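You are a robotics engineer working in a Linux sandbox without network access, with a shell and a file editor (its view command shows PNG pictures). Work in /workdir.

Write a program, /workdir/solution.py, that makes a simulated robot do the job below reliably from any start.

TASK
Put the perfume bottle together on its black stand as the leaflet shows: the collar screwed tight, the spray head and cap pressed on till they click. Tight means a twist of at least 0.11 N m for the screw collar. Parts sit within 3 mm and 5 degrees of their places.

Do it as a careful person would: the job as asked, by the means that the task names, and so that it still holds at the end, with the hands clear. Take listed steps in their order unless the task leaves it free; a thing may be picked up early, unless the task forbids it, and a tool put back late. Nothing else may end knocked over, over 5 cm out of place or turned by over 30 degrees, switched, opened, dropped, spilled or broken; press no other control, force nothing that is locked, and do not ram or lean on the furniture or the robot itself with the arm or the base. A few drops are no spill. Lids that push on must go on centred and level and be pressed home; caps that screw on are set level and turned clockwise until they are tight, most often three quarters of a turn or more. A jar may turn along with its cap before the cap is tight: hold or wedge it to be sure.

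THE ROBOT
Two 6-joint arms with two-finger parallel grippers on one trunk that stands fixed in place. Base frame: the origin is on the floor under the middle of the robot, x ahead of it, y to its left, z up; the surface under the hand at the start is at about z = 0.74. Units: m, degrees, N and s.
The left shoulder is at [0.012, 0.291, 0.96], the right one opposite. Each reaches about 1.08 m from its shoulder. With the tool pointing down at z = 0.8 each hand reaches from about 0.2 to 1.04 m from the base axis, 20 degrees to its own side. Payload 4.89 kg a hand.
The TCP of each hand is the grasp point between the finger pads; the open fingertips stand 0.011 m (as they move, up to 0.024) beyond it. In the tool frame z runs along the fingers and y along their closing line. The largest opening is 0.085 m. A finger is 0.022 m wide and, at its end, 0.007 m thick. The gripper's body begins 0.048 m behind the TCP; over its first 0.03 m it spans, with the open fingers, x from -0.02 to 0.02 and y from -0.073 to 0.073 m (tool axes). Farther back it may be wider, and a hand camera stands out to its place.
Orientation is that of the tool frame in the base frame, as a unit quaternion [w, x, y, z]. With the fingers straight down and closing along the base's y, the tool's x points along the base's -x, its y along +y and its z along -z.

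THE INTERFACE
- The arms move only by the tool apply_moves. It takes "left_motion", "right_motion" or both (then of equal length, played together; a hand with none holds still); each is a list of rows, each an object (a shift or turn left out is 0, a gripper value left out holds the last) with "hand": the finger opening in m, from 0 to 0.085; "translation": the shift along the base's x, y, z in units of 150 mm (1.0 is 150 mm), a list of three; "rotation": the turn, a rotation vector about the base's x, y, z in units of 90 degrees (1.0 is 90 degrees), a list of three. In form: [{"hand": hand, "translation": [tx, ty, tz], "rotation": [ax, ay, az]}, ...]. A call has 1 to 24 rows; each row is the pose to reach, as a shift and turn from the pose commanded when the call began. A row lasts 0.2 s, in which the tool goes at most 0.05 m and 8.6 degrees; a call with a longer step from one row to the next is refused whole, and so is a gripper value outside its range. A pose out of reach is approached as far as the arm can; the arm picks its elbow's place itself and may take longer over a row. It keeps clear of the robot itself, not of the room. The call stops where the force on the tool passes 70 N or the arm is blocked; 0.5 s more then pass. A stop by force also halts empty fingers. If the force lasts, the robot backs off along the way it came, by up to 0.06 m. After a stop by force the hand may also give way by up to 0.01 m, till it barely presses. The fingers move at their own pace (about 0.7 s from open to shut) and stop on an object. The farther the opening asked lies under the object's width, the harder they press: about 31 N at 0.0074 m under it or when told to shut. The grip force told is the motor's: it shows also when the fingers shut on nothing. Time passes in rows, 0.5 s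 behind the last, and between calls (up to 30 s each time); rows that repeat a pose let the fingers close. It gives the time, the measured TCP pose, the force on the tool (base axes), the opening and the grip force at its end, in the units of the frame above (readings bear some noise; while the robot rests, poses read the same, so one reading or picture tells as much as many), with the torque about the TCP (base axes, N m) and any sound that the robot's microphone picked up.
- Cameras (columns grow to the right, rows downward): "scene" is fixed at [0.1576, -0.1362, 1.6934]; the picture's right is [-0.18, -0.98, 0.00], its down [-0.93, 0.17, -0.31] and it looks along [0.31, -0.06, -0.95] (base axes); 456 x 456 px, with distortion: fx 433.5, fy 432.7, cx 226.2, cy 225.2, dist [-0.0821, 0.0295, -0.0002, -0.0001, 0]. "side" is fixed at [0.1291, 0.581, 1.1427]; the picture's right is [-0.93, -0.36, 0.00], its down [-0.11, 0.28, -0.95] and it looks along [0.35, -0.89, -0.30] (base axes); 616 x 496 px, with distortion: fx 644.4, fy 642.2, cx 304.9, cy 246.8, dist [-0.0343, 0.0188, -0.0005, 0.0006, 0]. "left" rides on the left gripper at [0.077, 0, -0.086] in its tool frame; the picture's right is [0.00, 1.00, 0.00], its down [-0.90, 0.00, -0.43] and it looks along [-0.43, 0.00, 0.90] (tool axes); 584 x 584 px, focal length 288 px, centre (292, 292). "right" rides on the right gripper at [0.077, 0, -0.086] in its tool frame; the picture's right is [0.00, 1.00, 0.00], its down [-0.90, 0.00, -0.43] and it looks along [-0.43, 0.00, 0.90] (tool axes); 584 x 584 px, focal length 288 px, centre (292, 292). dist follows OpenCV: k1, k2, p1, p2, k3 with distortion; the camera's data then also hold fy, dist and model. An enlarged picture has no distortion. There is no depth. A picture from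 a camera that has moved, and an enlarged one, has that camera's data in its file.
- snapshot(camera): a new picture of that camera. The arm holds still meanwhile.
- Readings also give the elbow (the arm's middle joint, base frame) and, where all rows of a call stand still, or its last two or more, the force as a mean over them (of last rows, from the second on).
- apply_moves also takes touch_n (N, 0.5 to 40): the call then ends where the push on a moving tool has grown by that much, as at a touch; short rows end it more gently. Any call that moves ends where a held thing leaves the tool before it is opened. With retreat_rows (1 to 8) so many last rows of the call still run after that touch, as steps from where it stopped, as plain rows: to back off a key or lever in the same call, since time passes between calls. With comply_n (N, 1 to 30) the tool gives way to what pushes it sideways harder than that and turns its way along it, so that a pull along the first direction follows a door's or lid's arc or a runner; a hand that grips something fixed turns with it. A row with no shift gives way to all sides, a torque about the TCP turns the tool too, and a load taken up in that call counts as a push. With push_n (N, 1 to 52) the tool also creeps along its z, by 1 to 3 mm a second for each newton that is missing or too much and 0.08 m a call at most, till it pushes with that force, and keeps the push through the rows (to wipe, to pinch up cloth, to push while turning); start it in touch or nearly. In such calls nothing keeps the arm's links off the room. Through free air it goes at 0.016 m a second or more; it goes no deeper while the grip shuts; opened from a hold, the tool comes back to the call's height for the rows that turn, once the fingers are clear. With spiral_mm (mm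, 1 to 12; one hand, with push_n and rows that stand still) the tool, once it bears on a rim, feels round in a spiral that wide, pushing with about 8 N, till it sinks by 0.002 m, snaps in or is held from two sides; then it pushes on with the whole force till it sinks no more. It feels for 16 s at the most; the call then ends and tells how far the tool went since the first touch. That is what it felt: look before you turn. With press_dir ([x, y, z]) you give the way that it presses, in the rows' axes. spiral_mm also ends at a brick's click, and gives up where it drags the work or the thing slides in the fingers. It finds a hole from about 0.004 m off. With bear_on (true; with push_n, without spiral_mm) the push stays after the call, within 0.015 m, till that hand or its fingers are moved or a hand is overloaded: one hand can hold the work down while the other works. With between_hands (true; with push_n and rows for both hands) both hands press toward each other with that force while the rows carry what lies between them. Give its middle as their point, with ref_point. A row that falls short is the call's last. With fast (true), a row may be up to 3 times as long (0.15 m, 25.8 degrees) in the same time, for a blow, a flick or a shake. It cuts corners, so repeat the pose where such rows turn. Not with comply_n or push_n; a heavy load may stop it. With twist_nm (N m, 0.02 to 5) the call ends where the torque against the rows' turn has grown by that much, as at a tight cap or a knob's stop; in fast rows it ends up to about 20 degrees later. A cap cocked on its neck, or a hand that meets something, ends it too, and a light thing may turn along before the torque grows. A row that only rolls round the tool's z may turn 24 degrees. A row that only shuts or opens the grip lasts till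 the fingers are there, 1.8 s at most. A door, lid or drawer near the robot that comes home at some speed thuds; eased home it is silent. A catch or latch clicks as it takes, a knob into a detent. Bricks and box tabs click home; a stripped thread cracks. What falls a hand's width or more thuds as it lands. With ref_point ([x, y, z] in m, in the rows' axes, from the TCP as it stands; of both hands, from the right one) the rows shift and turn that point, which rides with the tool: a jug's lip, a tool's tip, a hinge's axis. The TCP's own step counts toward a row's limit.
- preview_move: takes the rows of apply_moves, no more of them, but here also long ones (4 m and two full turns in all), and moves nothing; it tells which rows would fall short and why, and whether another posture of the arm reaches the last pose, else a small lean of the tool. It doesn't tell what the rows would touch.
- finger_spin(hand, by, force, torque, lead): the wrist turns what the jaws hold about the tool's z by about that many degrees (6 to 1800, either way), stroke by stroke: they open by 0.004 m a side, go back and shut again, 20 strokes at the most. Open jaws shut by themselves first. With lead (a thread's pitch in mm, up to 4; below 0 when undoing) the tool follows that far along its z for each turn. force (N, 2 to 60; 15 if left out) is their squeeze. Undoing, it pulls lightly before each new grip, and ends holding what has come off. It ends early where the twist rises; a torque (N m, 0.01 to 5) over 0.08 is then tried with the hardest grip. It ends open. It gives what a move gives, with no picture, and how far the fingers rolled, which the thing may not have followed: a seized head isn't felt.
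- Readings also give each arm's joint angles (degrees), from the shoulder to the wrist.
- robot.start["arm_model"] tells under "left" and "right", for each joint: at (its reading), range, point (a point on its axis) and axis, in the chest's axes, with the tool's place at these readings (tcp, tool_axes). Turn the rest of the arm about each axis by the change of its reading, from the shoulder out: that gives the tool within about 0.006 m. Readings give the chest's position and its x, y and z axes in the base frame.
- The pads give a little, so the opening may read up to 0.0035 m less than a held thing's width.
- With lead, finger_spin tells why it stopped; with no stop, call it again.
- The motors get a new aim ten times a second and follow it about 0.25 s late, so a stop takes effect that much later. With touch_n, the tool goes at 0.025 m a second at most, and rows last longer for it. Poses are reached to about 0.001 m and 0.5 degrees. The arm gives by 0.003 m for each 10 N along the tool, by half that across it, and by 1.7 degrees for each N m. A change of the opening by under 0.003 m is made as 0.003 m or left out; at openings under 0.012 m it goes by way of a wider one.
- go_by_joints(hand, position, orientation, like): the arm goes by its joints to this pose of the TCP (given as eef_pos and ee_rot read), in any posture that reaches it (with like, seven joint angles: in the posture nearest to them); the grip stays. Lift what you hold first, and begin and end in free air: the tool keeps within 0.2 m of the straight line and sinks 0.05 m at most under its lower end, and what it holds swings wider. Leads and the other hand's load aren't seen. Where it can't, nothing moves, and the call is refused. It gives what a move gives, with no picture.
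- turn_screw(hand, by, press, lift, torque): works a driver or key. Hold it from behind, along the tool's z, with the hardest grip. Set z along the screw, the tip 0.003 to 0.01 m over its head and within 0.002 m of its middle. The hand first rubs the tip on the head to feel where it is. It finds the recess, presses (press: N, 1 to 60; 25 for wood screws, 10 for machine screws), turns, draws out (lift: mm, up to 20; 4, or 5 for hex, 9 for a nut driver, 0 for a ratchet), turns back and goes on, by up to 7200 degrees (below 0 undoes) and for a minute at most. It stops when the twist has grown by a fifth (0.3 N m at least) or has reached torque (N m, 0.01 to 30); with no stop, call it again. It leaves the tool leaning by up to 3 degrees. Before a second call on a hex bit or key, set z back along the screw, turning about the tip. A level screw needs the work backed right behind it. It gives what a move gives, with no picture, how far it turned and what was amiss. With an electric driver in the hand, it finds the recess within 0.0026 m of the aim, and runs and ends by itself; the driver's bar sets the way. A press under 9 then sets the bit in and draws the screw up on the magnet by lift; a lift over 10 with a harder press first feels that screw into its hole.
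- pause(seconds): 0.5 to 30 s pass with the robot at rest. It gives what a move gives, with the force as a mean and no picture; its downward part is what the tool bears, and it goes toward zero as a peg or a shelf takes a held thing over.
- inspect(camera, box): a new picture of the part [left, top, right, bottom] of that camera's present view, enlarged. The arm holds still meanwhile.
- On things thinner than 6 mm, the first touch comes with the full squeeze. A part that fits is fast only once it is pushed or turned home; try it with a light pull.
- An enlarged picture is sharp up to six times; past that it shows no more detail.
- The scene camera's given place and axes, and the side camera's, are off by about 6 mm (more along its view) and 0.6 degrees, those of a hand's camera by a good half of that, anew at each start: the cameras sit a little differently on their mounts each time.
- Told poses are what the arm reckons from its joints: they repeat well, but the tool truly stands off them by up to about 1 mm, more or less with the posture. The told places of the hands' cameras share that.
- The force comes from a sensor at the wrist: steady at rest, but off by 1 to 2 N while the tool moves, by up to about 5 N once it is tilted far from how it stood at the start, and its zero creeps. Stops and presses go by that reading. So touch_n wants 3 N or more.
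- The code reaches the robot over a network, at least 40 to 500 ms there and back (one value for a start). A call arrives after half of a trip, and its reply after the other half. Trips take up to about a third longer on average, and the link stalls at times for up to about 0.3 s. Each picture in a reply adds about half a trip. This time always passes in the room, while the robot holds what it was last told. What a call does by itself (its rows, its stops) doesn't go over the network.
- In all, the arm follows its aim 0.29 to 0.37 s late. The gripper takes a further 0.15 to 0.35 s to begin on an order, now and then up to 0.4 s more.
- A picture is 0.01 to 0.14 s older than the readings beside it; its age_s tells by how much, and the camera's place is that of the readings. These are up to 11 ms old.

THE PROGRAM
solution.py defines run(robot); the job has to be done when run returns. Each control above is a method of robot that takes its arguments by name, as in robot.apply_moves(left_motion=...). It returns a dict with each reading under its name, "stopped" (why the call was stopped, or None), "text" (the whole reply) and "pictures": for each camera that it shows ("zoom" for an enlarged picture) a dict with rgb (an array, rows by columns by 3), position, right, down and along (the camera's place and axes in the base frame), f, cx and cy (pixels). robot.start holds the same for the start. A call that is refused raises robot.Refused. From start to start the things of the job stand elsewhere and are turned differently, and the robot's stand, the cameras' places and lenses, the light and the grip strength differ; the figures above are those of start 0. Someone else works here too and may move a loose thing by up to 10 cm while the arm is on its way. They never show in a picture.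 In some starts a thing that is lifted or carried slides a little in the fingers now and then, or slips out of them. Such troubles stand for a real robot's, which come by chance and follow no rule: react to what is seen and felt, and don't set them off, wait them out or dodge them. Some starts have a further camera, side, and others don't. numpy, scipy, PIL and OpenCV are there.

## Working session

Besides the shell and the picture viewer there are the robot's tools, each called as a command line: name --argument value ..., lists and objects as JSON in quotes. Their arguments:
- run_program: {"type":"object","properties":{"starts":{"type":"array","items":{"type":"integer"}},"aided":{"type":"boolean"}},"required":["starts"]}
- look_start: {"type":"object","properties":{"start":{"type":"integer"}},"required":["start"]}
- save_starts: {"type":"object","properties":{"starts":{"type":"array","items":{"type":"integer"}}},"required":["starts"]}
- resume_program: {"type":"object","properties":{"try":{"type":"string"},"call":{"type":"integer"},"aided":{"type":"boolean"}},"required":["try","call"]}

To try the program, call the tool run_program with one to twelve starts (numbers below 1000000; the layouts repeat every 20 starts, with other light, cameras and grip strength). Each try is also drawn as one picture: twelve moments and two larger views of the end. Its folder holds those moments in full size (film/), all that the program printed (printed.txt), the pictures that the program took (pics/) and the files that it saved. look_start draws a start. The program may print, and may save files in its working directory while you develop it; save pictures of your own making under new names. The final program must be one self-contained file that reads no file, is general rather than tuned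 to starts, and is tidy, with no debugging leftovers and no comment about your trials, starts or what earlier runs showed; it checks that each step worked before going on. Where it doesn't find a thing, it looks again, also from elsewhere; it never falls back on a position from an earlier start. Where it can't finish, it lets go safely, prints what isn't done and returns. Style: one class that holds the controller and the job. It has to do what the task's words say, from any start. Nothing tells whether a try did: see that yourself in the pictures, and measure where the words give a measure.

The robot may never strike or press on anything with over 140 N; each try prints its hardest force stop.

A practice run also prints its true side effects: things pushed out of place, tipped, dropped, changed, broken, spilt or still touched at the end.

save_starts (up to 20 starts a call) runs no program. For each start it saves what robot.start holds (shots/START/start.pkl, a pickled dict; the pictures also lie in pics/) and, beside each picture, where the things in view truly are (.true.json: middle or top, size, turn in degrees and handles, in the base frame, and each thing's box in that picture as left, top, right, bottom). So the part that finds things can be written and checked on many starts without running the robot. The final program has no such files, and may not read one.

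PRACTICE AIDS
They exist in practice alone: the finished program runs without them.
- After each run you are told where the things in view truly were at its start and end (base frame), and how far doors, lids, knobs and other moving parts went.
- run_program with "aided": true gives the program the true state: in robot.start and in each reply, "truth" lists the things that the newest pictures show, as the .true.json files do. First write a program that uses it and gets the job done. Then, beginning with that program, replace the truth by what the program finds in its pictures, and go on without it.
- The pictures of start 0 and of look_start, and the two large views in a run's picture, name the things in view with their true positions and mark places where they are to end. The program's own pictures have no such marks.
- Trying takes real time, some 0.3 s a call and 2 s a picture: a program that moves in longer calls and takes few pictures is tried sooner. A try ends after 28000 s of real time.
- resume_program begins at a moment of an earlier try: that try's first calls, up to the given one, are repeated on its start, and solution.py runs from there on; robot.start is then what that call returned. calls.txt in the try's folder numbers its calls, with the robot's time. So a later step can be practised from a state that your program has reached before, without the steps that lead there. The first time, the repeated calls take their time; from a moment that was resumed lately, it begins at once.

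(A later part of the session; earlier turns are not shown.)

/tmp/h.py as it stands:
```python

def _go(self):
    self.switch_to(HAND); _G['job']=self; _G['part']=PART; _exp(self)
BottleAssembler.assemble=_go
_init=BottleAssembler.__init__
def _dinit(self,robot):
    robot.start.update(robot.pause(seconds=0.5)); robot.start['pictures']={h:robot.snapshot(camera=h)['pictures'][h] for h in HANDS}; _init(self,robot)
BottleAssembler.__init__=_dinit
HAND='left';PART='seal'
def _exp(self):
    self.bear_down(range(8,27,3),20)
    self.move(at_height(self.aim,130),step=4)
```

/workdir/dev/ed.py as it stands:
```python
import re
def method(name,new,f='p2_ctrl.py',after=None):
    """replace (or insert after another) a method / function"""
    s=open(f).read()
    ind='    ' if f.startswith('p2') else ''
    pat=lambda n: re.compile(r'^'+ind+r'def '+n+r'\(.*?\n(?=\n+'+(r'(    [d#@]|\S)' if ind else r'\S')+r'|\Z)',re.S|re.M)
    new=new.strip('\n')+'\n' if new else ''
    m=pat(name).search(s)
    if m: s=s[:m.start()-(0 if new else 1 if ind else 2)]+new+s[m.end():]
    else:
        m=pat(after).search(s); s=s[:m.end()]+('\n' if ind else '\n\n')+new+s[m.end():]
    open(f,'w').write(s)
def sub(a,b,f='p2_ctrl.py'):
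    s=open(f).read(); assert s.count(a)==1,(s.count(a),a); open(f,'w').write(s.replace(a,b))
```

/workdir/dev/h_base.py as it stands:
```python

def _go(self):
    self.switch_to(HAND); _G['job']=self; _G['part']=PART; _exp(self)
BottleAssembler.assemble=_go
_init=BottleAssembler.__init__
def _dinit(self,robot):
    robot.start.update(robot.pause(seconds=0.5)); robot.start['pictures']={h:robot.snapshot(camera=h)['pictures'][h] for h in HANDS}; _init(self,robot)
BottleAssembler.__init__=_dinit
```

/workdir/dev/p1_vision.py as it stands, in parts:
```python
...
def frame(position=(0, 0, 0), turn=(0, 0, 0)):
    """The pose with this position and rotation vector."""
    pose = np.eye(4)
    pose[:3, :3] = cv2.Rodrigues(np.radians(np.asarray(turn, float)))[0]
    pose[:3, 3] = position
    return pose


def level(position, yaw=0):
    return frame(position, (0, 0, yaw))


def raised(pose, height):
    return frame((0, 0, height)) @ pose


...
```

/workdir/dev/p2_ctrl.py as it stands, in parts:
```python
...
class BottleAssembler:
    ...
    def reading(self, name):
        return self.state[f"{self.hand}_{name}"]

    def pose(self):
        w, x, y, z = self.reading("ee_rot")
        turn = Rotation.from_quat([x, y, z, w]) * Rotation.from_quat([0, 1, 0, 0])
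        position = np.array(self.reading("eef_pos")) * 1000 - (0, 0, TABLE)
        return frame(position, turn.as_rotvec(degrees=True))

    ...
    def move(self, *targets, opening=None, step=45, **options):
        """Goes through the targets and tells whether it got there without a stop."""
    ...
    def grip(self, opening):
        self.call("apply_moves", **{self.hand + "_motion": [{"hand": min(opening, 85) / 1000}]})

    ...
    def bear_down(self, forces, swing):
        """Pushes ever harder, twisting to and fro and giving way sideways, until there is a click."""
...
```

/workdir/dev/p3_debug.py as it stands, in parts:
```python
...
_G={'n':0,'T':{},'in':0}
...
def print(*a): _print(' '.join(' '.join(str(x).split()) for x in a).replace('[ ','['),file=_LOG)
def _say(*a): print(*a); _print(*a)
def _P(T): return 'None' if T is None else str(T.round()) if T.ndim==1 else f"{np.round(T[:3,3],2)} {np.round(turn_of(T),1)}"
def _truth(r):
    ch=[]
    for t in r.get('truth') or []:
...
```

```bash
cd /workdir/dev; ./lg 043_101 238 290 260; cat /workdir/runs/043_start101/calls.txt | sed -n 244,256p | cut -c1-150
```

```text
#238 ap r n1 t508.4 [482.7 -332.4 29.9] [-0.1 -0.1 2.5] F [-0.8, 0.1, 0.7] Mz -0.02 o 12.8 35  
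>> take head True 
#239 inspect right 
 match head 1 0.82 [482.81 -332.48 3.87] [-0.1 0.2 2.5]
 fit head 1 0.82 [482.68 -332.49 4.08] [-0.1 0.2 2.5]
>> measure_load right True head [-0.08 -0.03 -25.82] [0. 0.3 0. ]
#240 ap r n2 t510.3 [482.1 -332.3 39.8] [-0.1 -0.1 2.5] F [-0.4, 0.0, 1.0] Mz -0.03 o 12.8 35  
TRUE head(482,-332,14,27,-87,0)
>> pick head True 
#241 ap r n5 t512.3 [481.9 -332.3 166.4] [-0.1 -0.1 2.5] F [-1.2, 0.2, 0.6] Mz -0.03 o 12.8 35  
TRUE head(482,-332,141,154,-87,0)
#242 ap r n7 t514.6 [559.9 -154.4 164. ] [0.1 -0.2 -12.7] F [0.0, -0.3, 0.6] Mz -0.01 o 12.8 35  
TRUE head(559,-154,138,151,-102,0)
#243 inspect right 
 match stand 8 0.58 [528.75 -147.3 0. ] [0. 0. -13.1]
#244 inspect right 
TRUE head(559,-155,138,151,-102,0)
 match head 1 0.82 [559.98 -154.39 138.14] [0.1 -0. -12.7]
 fit head 1 0.82 [559.98 -154.39 138.15] [0.1 -0. -12.7]
>> measure_load right True head [-0.02 -0.04 -25.85] [-0. 0.2 0. ]
 fit pump 8 0.69 [528.54 -147.33 18.3 ] [0. -0. -13.1]
#245 ap r n3 t518.4 [528.9 -147.7 154.5] [0.1 -0.2 -12.7] F [-1.2, 0.2, 1.0] Mz -0.03 o 12.8 34  
TRUE head(529,-147,129,142,-102,0)
#246 ap r n7 t520.9 [529.1 -147.6 144.8] [0.1 -0.1 -13.3] F [-0.2, -0.1, 1.2] Mz -0.02 o 12.8 36 touch_n=6 stopped in row 7 (right hand): TOUCH
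TRUE head(529,-147,119,132,-103,0)
GAP head -0.3 0.6 -0.3
>> put head None 
#247 ap r n15 t524.8 [529. -147.3 144.4] [-0.2 -0.3 -13.2] F [-1.9, 0.2, 7.8] Mz -0.04 o 12.8 35 push_n=8 
TRUE head(529,-147,118,132,-103,0)
#248 ap r n15 t528.7 [528.5 -147.3 142.8] [0. -0.3 -13.2] F [-0.4, 0.3, 10.0] Mz -0.03 o 12.8 35 push_n=10 
TRUE head(528,-147,117,130,-103,0)
#249 ap r n15 t532.7 [528.2 -146.8 140.4] [-0.1 -0.5 -13.2] F [0.2, -1.6, 12.3] Mz -0.02 o 12.8 35 push_n=12 heard: snap
TRUE head(528,-147,115,128,-103,0)
CLICK headH True 12
#250 ap r n1 t534.4 [528. -146.9 140.4] [-0.1 -0.4 -13.2] F [-0.7, -0.1, 1.2] Mz -0.02 o 22.0 0  
#251 ap r n3 t536.0 [528.3 -147. 165.5] [-0.1 -0.5 -13.2] F [-0.8, 0.2, 0.8] Mz -0.03 o 22.0 0  
#252 ap r n3 t538.1 [499.7 -140.8 165.3] [0. -0.2 -13.2] F [-0.5, -0.2, 1.2] Mz -0.03 o 85.2 0  
#253 inspect right 
 match stand 8 0.54 [528.18 -147.9 0. ] [-0. 0. -13.]
 match stand 9 0.59 [528.13 -147.88 0. ] [-0. 0. -13.]
 match head 9 0.69 [527.82 -147.51 115.38] [0.1 -0.2 -13. ]
>> check head [527.82 -147.51 115.38] [0.1 -0.2 -13. ] rise 2.2 off [-0.3 0.4] true (528, -147, 115, 128, -103, 0)
>> place head [527.82 -147.51 115.38] [0.1 -0.2 -13. ] 
>> press head None 
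#254 ap r n3 t543.1 [499.6 -140.8 219.7] [0. -0.2 -13.2] F [-1.0, -0.4, 0.4] Mz -0.04 o 85.2 0  
#255 ap r n7 t545.4 [553.8 -325.7 219.7] [-0.2 -0.1 0.1] F [-0.6, 0.7, 0.5] Mz -0.02 o 85.2 0  
#256 inspect right 
 match tray 1 0.73 [524.19 -325.91 -0. ] [-0. 0. -87.5]
 match cap 1 0.82 [566.14 -371.93 4. ] [-0. 0. -0.]
#257 ap r n7 t548.5 [565.6 -371.8 83.6] [0.2 0.1 2.3] F [0.0, 0.2, 1.0] Mz -0.02 o 85.2 0  
#258 inspect right 
 match cap 1 0.65 [567.16 -371.06 4. ] [0. 0. -0.]
 match cap 1 0.82 [566.15 -371.92 4. ] [0. 0. -0.]
>> find cap [567.16 -371.06 4. ] [0. 0. -0.] true (566, -371, 4, 44, -87, 0)
#259 ap r n3 t550.8 [567.1 -371. 73.4] [0.3 0.2 2.3] F [-0.2, -0.2, 0.9] Mz -0.01 o 44.4 0  
#260 ap r n1 t553.0 [567.2 -371.2 41.4] [-0.2 0. 2.6] F [-0.5, -0.3, 1.4] Mz -0.04 o 44.4 0 touch_n=5 
#261 ap r n1 t554.5 [567.2 -371.2 41.4] [-0.1 0.1 2.6] F [-0.5, -0.6, 1.8] Mz -0.03 o 37.2 0  
#262 ap r n1 t556.1 [567.2 -371.2 41.5] [-0.1 0.1 2.6] F [-0.4, -0.2, 1.8] Mz -0.03 o 34.0 35  
>> take cap True 
#263 inspect right 
 match cap 1 0.78 [566.54 -371.36 4.46] [-0.1 0.3 2.6]
 fit cap 1 0.78 [566.5 -371.35 4.5 ] [-0.1 0.3 2.6]
>> measure_load right True cap [-0.63 -0.05 -37. ] [0. 0.2 -0. ]
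#264 ap r n2 t558.0 [567.1 -371.2 50.9] [-0.1 0.1 2.6] F [0.0, -0.5, 0.4] Mz -0.05 o 34.0 35  
TRUE cap(566,-371,14,54,-87,0)
>> pick cap True 
#265 ap r n5 t559.9 [566.6 -371. 183.5] [-0.1 0.1 2.6] F [-0.2, -0.4, 0.2] Mz -0.03 o 34.0 34  
TRUE cap(566,-371,146,186,-87,0)
#266 ap r n7 t562.3 [559.6 -154.9 181.1] [-0.1 -0.2 -12.9] F [-0.6, 0.0, 0.4] Mz -0.02 o 34.0 35  
TRUE cap(559,-155,144,184,-103,0)
#267 inspect right 
TRUE cap(559,-155,143,184,-103,0)
 match stand 9 0.56 [529.16 -147.29 0. ] [-0. 0. -11.6]
#268 inspect right 
 match cap 1 0.83 [559.16 -154.9 144.1 ] [-0. -0. -12.9]
 fit cap 1 0.82 [559.17 -154.9 144.09] [-0. -0. -12.9]
>> measure_load right True cap [-0.58 -0.04 -37. ] [0.1 0.2 0. ]
 fit collar 9 0.77 [528.84 -147.16 88.2 ] [-0. -0. -11.6]
#269 ap r n3 t566.4 [529.4 -147.5 171.2] [-0.2 -0.1 -11.9] F [-0.5, -0.3, 0.6] Mz -0.02 o 34.0 35  
TRUE cap(529,-147,134,174,-102,0)
#270 ap r n21 t571.6 [529.3 -147.6 133.5] [-0.2 -0.1 -11.9] F [-1.3, -0.1, 1.5] Mz -0.02 o 34.0 35 touch_n=6 stopped in row 21 (right hand): TOUCH
TRUE cap(529,-147,96,136,-102,0)
GAP cap -0.2 -0.0 -0.4
>> put cap None 
#271 ap r n1 t573.1 [529.3 -147.6 133.5] [-0.2 -0.1 -11.9] F [-1.1, -0.2, 0.7] Mz -0.02 o 42.8 0  
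#272 ap r n3 t574.7 [529.4 -147.5 175.2] [-0.2 -0.1 -11.9] F [-0.6, -0.3, 0.1] Mz -0.04 o 42.8 0  
#273 ap r n3 t576.8 [499.9 -141.2 174.8] [0.2 0. -11.8] F [-1.2, -0.5, 0.7] Mz -0.04 o 85.2 0  
#274 inspect right 
 match stand 9 0.37 [528.96 -147.87 0. ] [-0. -0. -12.9]
 match stand 10 0.61 [529.1 -147.86 0. ] [-0. -0. -12.8]
 match cap 10 0.77 [528.38 -147.62 96.63] [0.1 0.4 -12.8]
>> check cap [528.38 -147.62 96.63] [0.1 0.4 -12.8] rise 1.3 off [-0.7 0.2] true (529, -147, 96, 136, -102, 0)
>> place cap [528.38 -147.62 96.63] [0.1 0.4 -12.8] 
#275 ap r n2 t582.5 [528.8 -147.8 172.3] [-0.1 0.1 -12.7] F [-0.6, 0.3, 1.0] Mz -0.03 o 0.0 28  
#276 ap r n1 t583.6 [528.8 -147.8 172.3] [-0.1 0.1 -12.7] F [-0.7, 0.4, 0.7] Mz -0.03 o 0.0 28  
#277 ap r n11 t586.7 [528.6 -147.9 159.9] [-0.1 0.1 -12.7] F [-1.4, -0.2, 1.7] Mz -0.02 o 0.0 28 touch_n=4 stopped in row 11 (right hand): TOUCH
#278 ap r n6 t588.8 [529.4 -147.3 159.5] [-0.1 0.1 -12.7] F [-3.3, -0.9, 13.0] Mz -0.03 o 0.0 24 push_n=12 
TRUE pump(529,-147,18,120,-112,0)
#279 ap r n6 t590.9 [528.6 -147.5 158.3] [-0.1 -0.1 -12.6] F [-2.5, -0.4, 16.6] Mz -0.01 o 0.0 25 push_n=17 heard: snap
TRUE cap(529,-147,95,135,-102,0)
CLICK cap True 17
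#280 ap r n5 t592.9 [528.8 -147.6 168.4] [-0.2 0.1 -12.7] F [-0.7, -0.4, 1.3] Mz -0.04 o 0.0 29  
#281 ap r n3 t594.4 [528.9 -147.6 173.4] [-0.2 0.1 -12.7] F [-0.7, -0.1, 0.7] Mz -0.04 o 0.0 28  
#282 ap r n3 t595.9 [499.5 -141.3 173.5] [0.2 -0.3 -12.7] F [-0.8, 0.0, 0.9] Mz -0.03 o 85.2 0  
#283 inspect right 
 match stand 9 0.37 [528.32 -147.65 0. ] [-0. 0. -13.]
 match stand 10 0.6 [528.34 -147.74 0. ] [-0. 0. -13.]
 match cap 10 0.78 [528.03 -147.46 95.55] [0.1 0.4 -13. ]
>> check cap [528.03 -147.46 95.55] [0.1 0.4 -13. ] rise 0.2 off [-0.3 0.3] true (529, -147, 95, 135, -102, 0)
>> press cap None 
#284 ap r n1 t600.6 [499.5 -141.3 173.5] [0.2 -0.3 -12.7] F [-0.3, 0.2, 1.2] Mz -0.03 o 85.2 0  
#285 ap r n4 t602.3 [499.9 -141. 250.1] [0.2 -0.3 -12.7] F [-0.5, 0.0, 0.6] Mz -0.05 o 85.2 0  
#286 ap r n12 t605.6 [494.7 -569.7 250.3] [0.1 0.2 -0.2] F [0.1, 0.1, 1.0] Mz -0.04 o 85.2 0  
244 516.6 s inspect
245 518.4 s apply_moves
246 520.9 s apply_moves
247 524.8 s apply_moves
248 528.7 s apply_moves
249 532.7 s apply_moves
250 534.4 s apply_moves
251 536.0 s apply_moves
252 538.1 s apply_moves
253 538.4 s inspect
254 543.1 s apply_moves
255 545.4 s apply_moves
256 545.7 s inspect
```

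```bash
cd /workdir/runs; for d in 043_*; do echo $d; awk '/>> put head/{f=1} f{print} />> check head/{if(f) exit}' $d/log.txt | grep -E "push_n|CLICK|check" | cut -c1-220; done
```

```text
043_start101
#247 ap r n15 t524.8 [529. -147.3 144.4] [-0.2 -0.3 -13.2] F [-1.9, 0.2, 7.8] Mz -0.04 o 12.8 35 push_n=8 
#248 ap r n15 t528.7 [528.5 -147.3 142.8] [0. -0.3 -13.2] F [-0.4, 0.3, 10.0] Mz -0.03 o 12.8 35 push_n=10 
#249 ap r n15 t532.7 [528.2 -146.8 140.4] [-0.1 -0.5 -13.2] F [0.2, -1.6, 12.3] Mz -0.02 o 12.8 35 push_n=12 heard: snap
CLICK headH True 12
>> check head [527.82 -147.51 115.38] [0.1 -0.2 -13. ] rise 2.2 off [-0.3 0.4] true (528, -147, 115, 128, -103, 0)
043_start103
#263 ap r n15 t507.4 [502.5 -76.2 140.5] [0. -0.2 -7.3] F [-0.3, -0.7, 7.0] Mz 0.0 o 12.9 36 push_n=8 
#264 ap r n15 t511.1 [502.2 -76.5 138.4] [-0.2 -0. -7.2] F [1.0, 1.1, 9.6] Mz 0.0 o 12.9 36 push_n=10 heard: snap
CLICK headH True 10
>> check head [501.66 -76.34 114.3 ] [0.1 -0.3 -7.1] rise 1.1 off [-0.3 0.2] true (502, -76, 113, 127, -104, 0)
043_start105
#246 ap r n15 t453.5 [611.1 70.1 143.1] [0.4 -0.1 -8.3] F [-1.0, -0.4, 7.6] Mz 0.01 o 12.8 36 push_n=8 
#247 ap r n15 t457.2 [611.4 69.9 141.8] [0.1 -0.2 -8.1] F [-0.7, 0.1, 10.1] Mz 0.01 o 12.8 36 push_n=10 
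#248 ap r n15 t460.9 [610.9 69.7 140.9] [0.5 -0.1 -8.1] F [0.1, 1.2, 12.9] Mz 0.03 o 12.8 36 push_n=12 
#249 ap r n15 t464.5 [611.1 70.2 138.4] [0.1 -0.1 -8.4] F [-0.3, -0.5, 13.3] Mz 0.01 o 12.8 36 push_n=14 heard: snap
CLICK headH True 14
>> check head [610.39 70.32 114.12] [0.1 -0.3 -8.4] rise 0.9 off [-0.3 0.3] true (611, 70, 114, 127, -127, 0)
043_start106
#242 ap r n15 t566.1 [538.6 56.8 141.7] [0.1 -0.1 20.5] F [-1.3, -1.7, 8.9] Mz 0.02 o 12.9 43 push_n=8 
#243 ap r n15 t570.3 [538.1 56.8 139.2] [0.1 -0.5 20.5] F [-0.1, -1.2, 10.5] Mz 0.0 o 12.9 43 push_n=10 heard: snap
CLICK headH True 10
>> check head [537.33 56.78 114.16] [-1. -0.6 22.7] rise 1.0 off [-0.4 0.2] true (537, 56, 113, 127, -69, 1)
043_start107
#245 ap r n15 t480.3 [514.3 26.1 143.6] [0.2 -0.1 -16.9] F [-1.7, -0.9, 9.4] Mz 0.0 o 12.8 39 push_n=8 
#246 ap r n15 t484.1 [513.3 26.1 142.6] [0.3 -0.3 -16.9] F [-0.1, -1.0, 9.2] Mz -0.01 o 12.8 39 push_n=10 
#247 ap r n15 t487.8 [513.7 26.1 141.5] [0.1 -0.2 -16.8] F [-0.4, -0.9, 10.9] Mz -0.01 o 12.8 39 push_n=12 
#248 ap r n15 t491.6 [513.6 25.8 139.3] [0.1 -0.3 -16.9] F [-0.5, 0.5, 12.5] Mz 0.0 o 12.8 39 push_n=14 heard: snap
CLICK headH True 14
>> check head [512.58 26.09 114.96] [-0.1 -0.2 -16.5] rise 1.8 off [-0.2 0.5] true (513, 26, 114, 127, -73, 0)
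043_start108
#250 ap r n15 t493.5 [627.7 61.3 144.1] [0.4 -0.1 -42.6] F [-1.6, -1.6, 8.5] Mz 0.01 o 12.8 38 push_n=8 
#251 ap r n15 t497.3 [627.1 60.7 143. ] [0.3 -0.2 -42.5] F [-0.3, -1.4, 10.3] Mz 0.01 o 12.8 38 push_n=10 
#252 ap r n15 t501.1 [627.4 60.4 142.1] [0.8 -0.3 -42.5] F [0.4, 0.0, 12.3] Mz 0.01 o 12.8 38 push_n=12 
#253 ap r n15 t504.9 [628.2 60.7 140.3] [0.4 -0.1 -42.5] F [-1.7, -0.6, 12.9] Mz 0.0 o 12.8 37 push_n=14 heard: snap
CLICK headH True 14
>> check head [627.68 61.01 114.75] [0.2 0.1 -40.7] rise 1.6 off [0.2 -0. ] true (628, 61, 115, 128, -133, 0)
043_start109
#274 ap r n15 t517.4 [544.7 48.9 142.1] [0.4 -0.2 16.6] F [-0.3, -1.0, 7.1] Mz 0.01 o 12.7 41 push_n=8 
#275 ap r n15 t521.1 [544.9 49. 139.3] [0.3 -0.1 16.9] F [-0.5, -1.5, 9.1] Mz -0.01 o 12.7 40 push_n=10 heard: snap
CLICK headH True 10
>> check head [543.79 48.4 114.55] [0.1 0. 16. ] rise 1.3 off [-0.4 -0.2] true (544, 49, 114, 127, -73, 0)
043_start110
#243 ap r n15 t537.5 [587. -82.5 144. ] [0.1 -0.6 11.6] F [0.3, 0.9, 9.0] Mz 0.0 o 12.7 42 push_n=8 
#244 ap r n15 t541.5 [587.3 -82.6 143.3] [-0.1 -0.3 11.9] F [-1.7, -0.8, 11.1] Mz 0.0 o 12.7 41 push_n=10 
#245 ap r n15 t545.5 [587.1 -82.9 142.1] [-0. -0.5 11.9] F [-0.9, 1.0, 13.3] Mz 0.0 o 12.7 42 push_n=12 
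#246 ap r n15 t549.6 [586.9 -82.7 141. ] [-0. -0.5 11.7] F [0.8, 0.9, 12.8] Mz -0.01 o 12.7 42 push_n=14 
#247 ap r n15 t553.6 [587.4 -82.3 139.2] [-0. -0.5 11.8] F [-0.9, -0.7, 16.7] Mz 0.01 o 12.7 42 push_n=16 heard: snap
CLICK headH True 16
>> check head [586.39 -82.6 114.49] [0.1 -0.4 12.2] rise 1.3 off [-0.3 0.5] true (587, -82, 114, 127, -78, 1)
```

```bash
cd /workdir/dev; (cat h_base.py; cat <<'EOF'
HAND='right';PART='head'
def _z(self):
    for t in self.state.get('truth') or []:
        if t['name'] in('spray head','pump with its dip tube'): _say(t['name'],t['foot_top_z'],t['tilt'],t['yaw'],round(self.pose()[2,3],1),self.reading('force'))
def _exp(self):
    for f,sw in ((14,0),(18,0),(16,20),(20,20),(24,0)):
        e=self.aim
        self.move(*(e @ level((0,0,0),sw*w) for w in (0,1,-1,0,0)),push_n=f)
        _say(f,sw); _z(self)
    self.grip(22); self.move(raised(self.aim,30)); _z(self)
EOF
) > /tmp/h.py; ./mk dev /tmp/h.py
```

```text
1399 ../solution.py
```

resume_program --try "043_start101" --call 249 --aided true

```text
start 101: the program ran to its end; ended at 554 s after 11 calls; force stops 0; side effects: none; picture: runs/044_start101/film.png
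truly, at the start (base frame, m): perfume stand middle [0.528, -0.147, 0.75], turned -102.0 degrees; glass flask middle [0.522, 0.105, 0.788], turned -82.0 degrees; lacquer sleeve middle [0.599, 0.117, 0.774], turned -82.0 degrees; square shoulder plate middle [0.562, -0.285, 0.756], turned -87.0 degrees; neck seal middle [0.536, 0.011, 0.752], turned -82.0 degrees; pump with its dip tube middle [0.613, 0.023, 0.801], turned -82.0 degrees; neck band middle [0.453, -0.497, 0.743], turned -150.0 degrees; screw collar middle [0.479, -0.278, 0.754], turned -87.0 degrees; spray head middle [0.482, -0.332, 0.75], turned -87.0 degrees; round perfume cap middle [0.566, -0.371, 0.764], turned -87.0 degrees; bottle tray middle [0.566, 0.066, 0.787], turned -82.0 degrees; perfume leaflet middle [0.775, -0.156, 0.873], turned -96.0 degrees; trim tray middle [0.524, -0.325, 0.747], turned -87.0 degrees
truly, at the end (base frame, m): perfume stand middle [0.528, -0.147, 0.75], turned -103.0 degrees; glass flask middle [0.529, -0.147, 0.792], turned -103.0 degrees; lacquer sleeve middle [0.528, -0.147, 0.79], turned -103.0 degrees; square shoulder plate middle [0.528, -0.147, 0.822], turned -102.0 degrees; neck seal middle [0.528, -0.147, 0.836], turned -108.0 degrees; pump with its dip tube middle [0.529, -0.147, 0.809], turned -113.0 degrees; neck band middle [0.529, -0.147, 0.831], turned -165.0 degrees; screw collar middle [0.529, -0.147, 0.837], turned -107.0 degrees; spray head middle [0.529, -0.147, 0.86], turned -121.0 degrees; round perfume cap middle [0.566, -0.371, 0.764], turned -87.0 degrees; trim tray middle [0.524, -0.325, 0.747], turned -87.0 degrees; perfume leaflet middle [0.775, -0.156, 0.873], turned -96.0 degrees; bottle tray middle [0.566, 0.066, 0.787], turned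 -82.0 degrees
14 0
pump with its dip tube [0.758, 0.86] 0 -113.0 139.4 [-0.2, 0.0, 12.8]
spray head [0.854, 0.867] 0 -103.0 139.4 [-0.2, 0.0, 12.8]
18 0
pump with its dip tube [0.758, 0.86] 0 -112.0 139.4 [-1.7, -0.8, 18.1]
spray head [0.853, 0.867] 0 -103.0 139.4 [-1.7, -0.8, 18.1]
16 20
pump with its dip tube [0.758, 0.86] 0 -112.0 139.4 [0.1, -0.6, 15.0]
spray head [0.853, 0.867] 0 -103.0 139.4 [0.1, -0.6, 15.0]
20 20
pump with its dip tube [0.758, 0.86] 0 -112.0 137.5 [-1.2, 0.3, 19.0]
spray head [0.853, 0.867] 0 -120.0 137.5 [-1.2, 0.3, 19.0]
24 0
pump with its dip tube [0.757, 0.86] 0 -113.0 137.2 [-2.2, 0.2, 22.9]
spray head [0.853, 0.866] 0 -121.0 137.2 [-2.2, 0.2, 22.9]
pump with its dip tube [0.758, 0.86] 0 -113.0 156.6 [-0.4, -0.3, 0.3]
spray head [0.854, 0.867] 0 -121.0 156.6 [-0.4, -0.3, 0.3]
calls 8 built 0
```

```bash
cd /workdir/dev; cat > /tmp/e.py <<'EOF'
from ed import *
method('bear_down','''    def bear_down(self, forces, swing):
        """Pushes ever harder until there is a click, twisting and giving way sideways."""
        idle, lowest = np.array(self.reading("force")), self.pose()[2, 3] - 8
        for force in forces:
            eased = frame((self.reading("force") - idle) * (0.3, 0.3, 0)) @ self.aim
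            self.move(*(eased @ level((0, 0, 0), swing * way) for way in (0, 1, -1, 0, 0)),
                      push_n=force)
            if self.clicked or self.pose()[2, 3] < lowest:
                break
        print("CLICK", _G["part"] + "H" * bool(swing), self.clicked, force)  # dev
        if self.clicked:
            # The click comes a little before the part is fully home.
            self.move(*[self.aim] * 5, push_n=min(force + 6, 52))
''')
EOF
PYTHONPATH=. python /tmp/e.py; ./mk final; awk 'length>100{print FILENAME": "FNR": "$0}' p1_vision.py p2_ctrl.py; sed -n 1,330p p1_vision.py
```

```text
1296 ../solution.py
p1_vision.py: 20: # Oblongs: how much longer than wide each half is, and the radius where the corners' rounding begins.
p1_vision.py: 109:     """A pose between two. Its yaw never goes by way of a half turn, where the wrist's range ends."""
p1_vision.py: 357:     places = offsets[2:-2] + peak * (before - after) / np.minimum(before - 2 * here + after, -1e-6) / 4
p2_ctrl.py: 270:         """Looks down on the hand's tray, or so far outward of it, and notes where the parts wait."""
p2_ctrl.py: 389:         view = self.look(carry(self.stand, [(0, 0, lowest), (0, 0, top)]), 45 if lowest < 30 else 34)
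p2_ctrl.py: 484:             if (all(self.room(step, grasp.opening, name) > 1 for step in way + [raised(way[-1], 40)])
"""Puts the refillable perfume bottle together on its stand.

Lengths are in mm and angles in degrees; they are converted at the robot's interface.
A pose is a 4 x 4 matrix. A part's frame has its origin in the middle of its foot, z up.
A hand's frame has its origin at the TCP and equals the base's axes when the fingers
point down and close along y, so its camera is on the -x side.
"""
import functools
import itertools
from collections import namedtuple
from types import SimpleNamespace

import cv2
import numpy as np
from numpy.linalg import inv, norm
from scipy.optimize import least_squares
from scipy.spatial import KDTree
from scipy.spatial.transform import Rotation

# Oblongs: how much longer than wide each half is, and the radius where the corners' rounding begins.
OBLONGS = {"tray": (10, 70), "sheet": (61.5, 140), "rails": (15, 14)}

# Each thing is made of sections (radius, height) swept round a circle, a square or an oblong.
# A third figure marks a corner that does not show as a clean edge.
SECTIONS = {
    "leaflet": [("sheet", [(0, 0), (148.5, 0), (148.5, 100, 0), (0, 100)])],
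    "tray": [("tray", [(0, 0), (85, 0, 0), (85, 13), (81, 13.5), (81, 4, 0), (0, 4)])],
    "rails": [("rails", [(0, 0), (15, 0), (15, 7), (0, 7)])],
    "ring": [("round", [(0, 0), (8, 0), (8, 9), (0, 9)])],
    "holder": [("round", [(3.5, 0, 0), (7.7, 0), (7.7, 90), (3.5, 90, 0)])],
    "snag": [("round", [(0, 0), (7, 0), (7, 10), (0, 10)])],
    "stand": [("square", [(0, 0), (33, 0, 0), (32.7, 18.6), (31.5, 20, 0), (18.45, 20),
                          (17.25, 18.3), (17.3, 8, 0), (0, 8)])],
    "flask": [("square", [(0, 0), (17, 1), (17, 71), (0, 72)]),
              ("round", [(5.5, 71.9), (8.15, 71.9), (8.15, 88.3, 0), (7.67, 89), (6.24, 89),
                         (5.5, 88.1)])],
    "sleeve": [("square", [(17.5, 1.3), (19.5, 0, 0), (21.45, 1.3), (21.45, 58.7),
                           (19.5, 60, 0), (17.5, 58.7)])],
    "plate": [("square", [(22, 4, 0), (22, 1), (24.6, 0), (24.6, 4.2), (24.6, 9.5),
                          (24.2, 10.8), (12, 11, 0), (12, 4, 0)]),
              ("round", [(9.5, 4), (8.6, 4.7), (8.6, 10), (9.57, 11), (20, 11, 0), (20, 4, 0)])],
    "seal": [("round", [(3.3, 0), (4.5, 0), (5.2, 0.8), (5.2, 6), (8, 6), (8, 11), (4.15, 11),
                        (3.3, 9.85)])],
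    "pump": [("round", [(0, 0), (1.4, 1), (1.4, 66), (3, 69), (3, 84), (7.75, 84), (7.75, 87),
                        (5, 87), (5, 94.4), (4.4, 95), (1.83, 95), (1.83, 101.3), (1.3, 102),
                        (0, 102)])],
    "collar": [("round", [(8.56, 0.8), (9.4, 0), (12.25, 0), (12.3, 18.2), (11.5, 19),
                          (5.35, 19), (5.35, 17.2), (8.56, 17.2, 0)])],
    "band": [("round", [(12.95, 0.9), (13.75, 0), (17.85, 0), (17.85, 6), (16.85, 7),
                        (13.75, 7), (12.95, 6.2)])],
    "head": [("round", [(0, 6), (2.1, 6, 0), (2.1, 0.9), (3, 0), (6.47, 0), (6.47, 12.2),
                        (5.67, 13), (0, 13)])],
    "cap": [("round", [(0, 35), (12.9, 35, 0), (12.9, 1.2), (14, 0), (16.9, 0), (16.9, 36.5),
                       (13.9, 39.5), (8.95, 39.75), (0, 39.75)])],
}

# Height of each part's foot over the table in the finished bottle, in the leaflet's order.
SEAT = {"stand": 0, "flask": 8.3, "sleeve": 20, "plate": 76.5, "seal": 90.9, "pump": 18.3,
        "collar": 88.2, "band": 87.5, "head": 113.2, "cap": 95.3}

# Parts that are the same either way up.
REVERSIBLE = ("sleeve", "band")

# Lowest and highest hue, saturation and brightness of the parts.
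COLOURS = {"flask": ((-180, 0, 90), (180, 0.4, 256)), "sleeve": ((-40, 0.25, 40), (15, 1, 256)),
           "plate": ((-180, 0, 80), (180, 1, 256)), "seal": ((-15, 0.5, 40), (18, 1, 256)),
           "pump": ((-180, 0, 100), (180, 0.33, 256)), "collar": ((20, 0.1, 70), (75, 1, 256)),
           "band": ((-180, 0, 0), (180, 0.42, 140)), "head": ((-180, 0, 100), (180, 0.33, 256)),
           "cap": ((-40, 0.15, 50), (25, 1, 256))}

# The hand's pose, the part's width between the pads and the opening on the way in.
Grasp = namedtuple("Grasp", "pose width opening")


def frame(position=(0, 0, 0), turn=(0, 0, 0)):
    """The pose with this position and rotation vector."""
    pose = np.eye(4)
    pose[:3, :3] = cv2.Rodrigues(np.radians(np.asarray(turn, float)))[0]
    pose[:3, 3] = position
    return pose


def level(position, yaw=0):
    return frame(position, (0, 0, yaw))


def raised(pose, height):
    return frame((0, 0, height)) @ pose


def at_height(pose, z):
    return raised(pose, z - pose[2, 3])


def carry(pose, points):
    return np.asarray(points) @ pose[:3, :3].T + pose[:3, 3]


def turn_of(pose):
    return Rotation.from_matrix(pose[:3, :3]).as_rotvec(degrees=True)


def coordinates(pose):
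    """Position, yaw and the turn that remains, as one vector."""
    return np.r_[pose[:3, 3], yaw_of(pose), turn_of(level((0, 0, 0), -yaw_of(pose)) @ pose)]


def blend(start, end, share):
    """A pose between two. Its yaw never goes by way of a half turn, where the wrist's range ends."""
    mixed = coordinates(start) * (1 - share) + coordinates(end) * share
    return level(mixed[:3], mixed[3]) @ frame(turn=mixed[4:])


def rows_for(start, poses):
    """The poses as the robot's rows."""
    return [{"translation": ((pose - start)[:3, 3] / 150).tolist(),
             "rotation": (turn_of(pose @ inv(start)) / 90).tolist()} for pose in poses]


def yaw_of(pose):
    return np.degrees(np.arctan2(-pose[0, 1], pose[1, 1]))


def pitch_of(pose):
    return np.degrees(np.arctan2(pose[0, 2], pose[2, 2]))


def tilt_of(pose):
    return np.degrees(np.arccos(np.clip(pose[2, 2], -1, 1)))


def wrap(angle, period=360):
    return (angle + period / 2) % period - period / 2


def is_round(name):
    return SECTIONS[name][0][0] == "round"


def size_of(name):
    """Half width and height."""
    return np.max([corner[:2] for _, section in SECTIONS[name] for corner in section], axis=0)


def span_of(name):
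    """How far a part reaches from its middle."""
    radius, height = size_of(name)
    return np.hypot(radius * (1 if is_round(name) else 1.4), height / 2)


def flank_of(name):
    """Points 0.25 mm apart on the stretch of a part's axis where it is widest."""
    heights = [corner[1] for corner in SECTIONS[name][0][1] if corner[0] > size_of(name)[0] - 0.3]
    return np.arange(min(heights), max(heights) + 0.1, 0.25)[:, None] * (0, 0, 1)


def finger_reach(opening):
    """How far the fingertips stand beyond the TCP."""
    return np.interp(opening, [0, 13, 25, 36, 50, 66, 85], [24, 24.4, 23.8, 23, 21, 17.5, 11])


def sweep(kind, radius):
    """Points and tangents of one loop of edge, as complex numbers."""
    if kind == "round":
        ring = np.exp(2j * np.pi * np.linspace(0, 1, int(16 + 3 * radius), endpoint=False))
        return ring * radius, ring * 1j
    span = 0.8 if kind in OBLONGS else 0.9
    side = radius * (1 + 1j * np.linspace(-span, span, min(24, int(6 + radius * 0.8))))
    quarters = np.repeat(1j ** np.arange(4), len(side))
    points = np.tile(side, 4) * quarters
    if kind in OBLONGS:
        points += points.real * OBLONGS[kind][0] / radius
    return points, quarters * 1j


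@functools.lru_cache(maxsize=None)
def distance_maps(name):
    """Signed distance from each section, in cells of 0.1 mm with a border of 15 mm."""
    maps = []
    for kind, section in SECTIONS[name]:
        corners = np.int32([(round(c[0] * 10), round(c[1] * 10) + 150) for c in section])
        solid = cv2.fillPoly(np.zeros(corners.max(0)[::-1] + 150, np.uint8), [corners], 1)
        outer, inner = (cv2.distanceTransform(m, cv2.DIST_L2, 5) for m in (1 - solid, solid))
        maps.append((kind, (outer - inner) / 10))
    return maps


def distance(name, pose, points):
    """Signed distance of points from a thing; true up to 15 mm."""
    x, y, z = np.moveaxis(carry(inv(pose), points), -1, 0)
    nearest = np.inf
    for kind, cells in distance_maps(name):
        if kind == "round":
            radius = np.hypot(x, y)
        elif kind == "square":
            radius = np.maximum(abs(x), abs(y))
        else:
            longer, core = OBLONGS[kind]
            radius = core + np.hypot((abs(x) - core - longer).clip(0), (abs(y) - core).clip(0))
        rows = np.clip(z * 10 + 150.5, 0, cells.shape[0] - 1).astype(int)
        columns = np.clip(radius * 10 + 0.5, 0, cells.shape[1] - 1).astype(int)
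        nearest = np.minimum(nearest, cells[rows, columns])
    return nearest


def clearance(name, pose, points):
    """Distance of points from a thing; a tray's floor is left out and the leaflet given a berth."""
    if name == "tray":
        points = points.clip((-np.inf, -np.inf, 10))
    return distance(name, pose, points) - 8 * (name == "leaflet")


def edges_of(name, eye):
    """Points and tangents of a thing's edges and of its flanks seen from eye, in its frame."""
    points, tangents = [], []
    for kind, section in SECTIONS[name]:
        for corner, following in zip(section, section[1:] + section[:1]):
            if len(corner) > 2 or corner[0] == 0:
                continue
            radius, z = corner
            loop, along = sweep(kind, radius)
            points.append(np.c_[loop.real, loop.imag, np.full(len(loop), z)])
            tangents.append(np.c_[along.real, along.imag, np.zeros(len(loop))])
            rise = abs(following[1] - z)
            if len(following) > 2 or abs(following[0] - radius) > 0.2 or rise < 3.5:
                continue
            if kind == "round":
                half = np.arccos(min(1, radius / max(np.hypot(*eye[:2]), 1e-6)))
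                feet = radius * np.exp(1j * (np.arctan2(eye[1], eye[0]) + np.array([half, -half])))
            else:
                feet = radius * (1 + 1j) * 1j ** np.arange(4)
            heights = np.linspace(z, following[1], int(4 + rise * 0.3))[1:-1]
            points.append([(foot.real, foot.imag, h) for foot in feet for h in heights])
            tangents.append([(0, 0, 1)] * len(points[-1]))
    return np.vstack(points), np.vstack(tangents)


def make_view(picture, table=0):
    """A picture without distortion, with its camera's told pose over the table."""
    f, cx, cy = picture["f"], picture["cx"], picture["cy"]
    lens = np.array([[f, 0, cx], [0, picture.get("fy", f), cy], [0, 0, 1]], float)
    rgb = np.ascontiguousarray(picture["rgb"], np.uint8)
    if picture.get("dist") is not None:
        rgb = cv2.undistort(rgb, lens, np.array(picture["dist"], float))
    axes = Rotation.from_matrix(np.c_[picture["right"], picture["down"], picture["along"]])
    camera = frame(np.array(picture["position"]) * 1000 - (0, 0, table),
                   axes.as_rotvec(degrees=True))
    return {"rgb": rgb, "smooth": cv2.GaussianBlur(np.float32(rgb), (0, 0), 0.8), "lens": lens,
            "camera": camera, "fields": {}}


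def project(view, points):
    seen = carry(inv(view["camera"]), points) @ view["lens"].T
    return seen[..., :2] / np.maximum(seen[..., 2:], 1)


def pixel_size(view, point):
    return max(carry(inv(view["camera"]), point)[2], 1) / view["lens"][0, 0]


def plane_map(view, origin, axes):
    """Homography from a grid with this origin and these two steps to the picture."""
    to_camera = inv(view["camera"])
    return view["lens"] @ np.c_[to_camera[:3, :3] @ axes, carry(to_camera, origin)]


def in_picture(view, pose, points, tangents):
    """Pixels and edge normals of a thing's edge points."""
    pixels = project(view, carry(pose, points))
    along = project(view, carry(pose, points + tangents * 0.1)) - pixels
    along /= norm(along, axis=1, keepdims=True) + 1e-12
    return pixels, along[:, ::-1] * (1, -1)


def outline(view, model, pose):
    """The edge points and tangents of a model that the view can show.

    A model lists (name, pose in the model, counts); what does not count only hides.
    """
    eye = carry(inv(pose), view["camera"][:3, 3])
    points, tangents = [], []
    for name, place, counts in model:
        if counts:
            own_points, own_tangents = edges_of(name, carry(inv(place), eye))
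            points.append(carry(place, own_points))
            tangents.append(own_tangents @ place[:3, :3].T)
    points, tangents = np.vstack(points), np.vstack(tangents)
    rays = (eye - points) / norm(eye - points, axis=1, keepdims=True)
    steps = points[:, None] + rays[:, None] * np.geomspace(0.35, 170, 50)[:, None]
    hidden = np.zeros(steps.shape[:2], bool)
    for name, place, _ in model:
        hidden |= distance(name, place, steps) < -0.15
    if "hand" in view:
        steps = carry(inv(view["hand"]) @ pose, steps)
        beyond = abs(steps[..., 1]) - view["opening"] / 2
        hidden |= ((abs(steps[..., 0]) < 11.3) & (beyond > -0.25) & (beyond < 15)
                   & (steps[..., 2] > -finger_reach(view["opening"]) - 0.5))
        if view["load"] and view["load"][0] != model[0][0]:
            hidden |= distance(*view["load"], steps) < 1
    shown = ~hidden.any(1)
    return points[shown], tangents[shown]


def edge_field(view, shrink):
    """For twelve directions, how clearly each pixel lies on an edge across that direction."""
    if shrink not in view["fields"]:
        image = cv2.resize(np.float32(view["rgb"]), None, fx=1 / shrink, fy=1 / shrink,
                           interpolation=cv2.INTER_AREA)
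        gx, gy = cv2.Scharr(image, -1, 1, 0) / 32, cv2.Scharr(image, -1, 0, 1) / 32
        xx, yy, xy = (gx * gx).sum(2), (gy * gy).sum(2), (gx * gy).sum(2)
        total = xx + yy + cv2.GaussianBlur(xx + yy, (0, 0), 2) / 2 + 1 + image.mean(2) / 12
        angles = np.float32(np.arange(12) * np.pi / 6)
        view["fields"][shrink] = [((xx - yy) * np.cos(a) + 2 * xy * np.sin(a)) / total
                                  for a in angles]
    return view["fields"][shrink]


def search(view, model, guess, reach, step, axes=np.eye(3)[:, :2]):
    """The best (score, pose) among shifts of the guess in a plane."""
    points, tangents = outline(view, model, guess)
    if len(points) < 12:
        return 0, guess
    some = np.linspace(0, len(points) - 1, min(len(points), 120)).astype(int)
    _, normals = in_picture(view, guess, points[some], tangents[some])
    points = carry(guess, points[some])
    pixel = pixel_size(view, points.mean(0))
    step = max(step, 0.7 * pixel)
    shrink = max(1, int(step / pixel + 0.3))
    field, count = edge_field(view, shrink), int(np.ceil(reach / step))
    to_small = np.array([[1, 0, (1 - shrink) / 2], [0, 1, (1 - shrink) / 2], [0, 0, shrink]])
```

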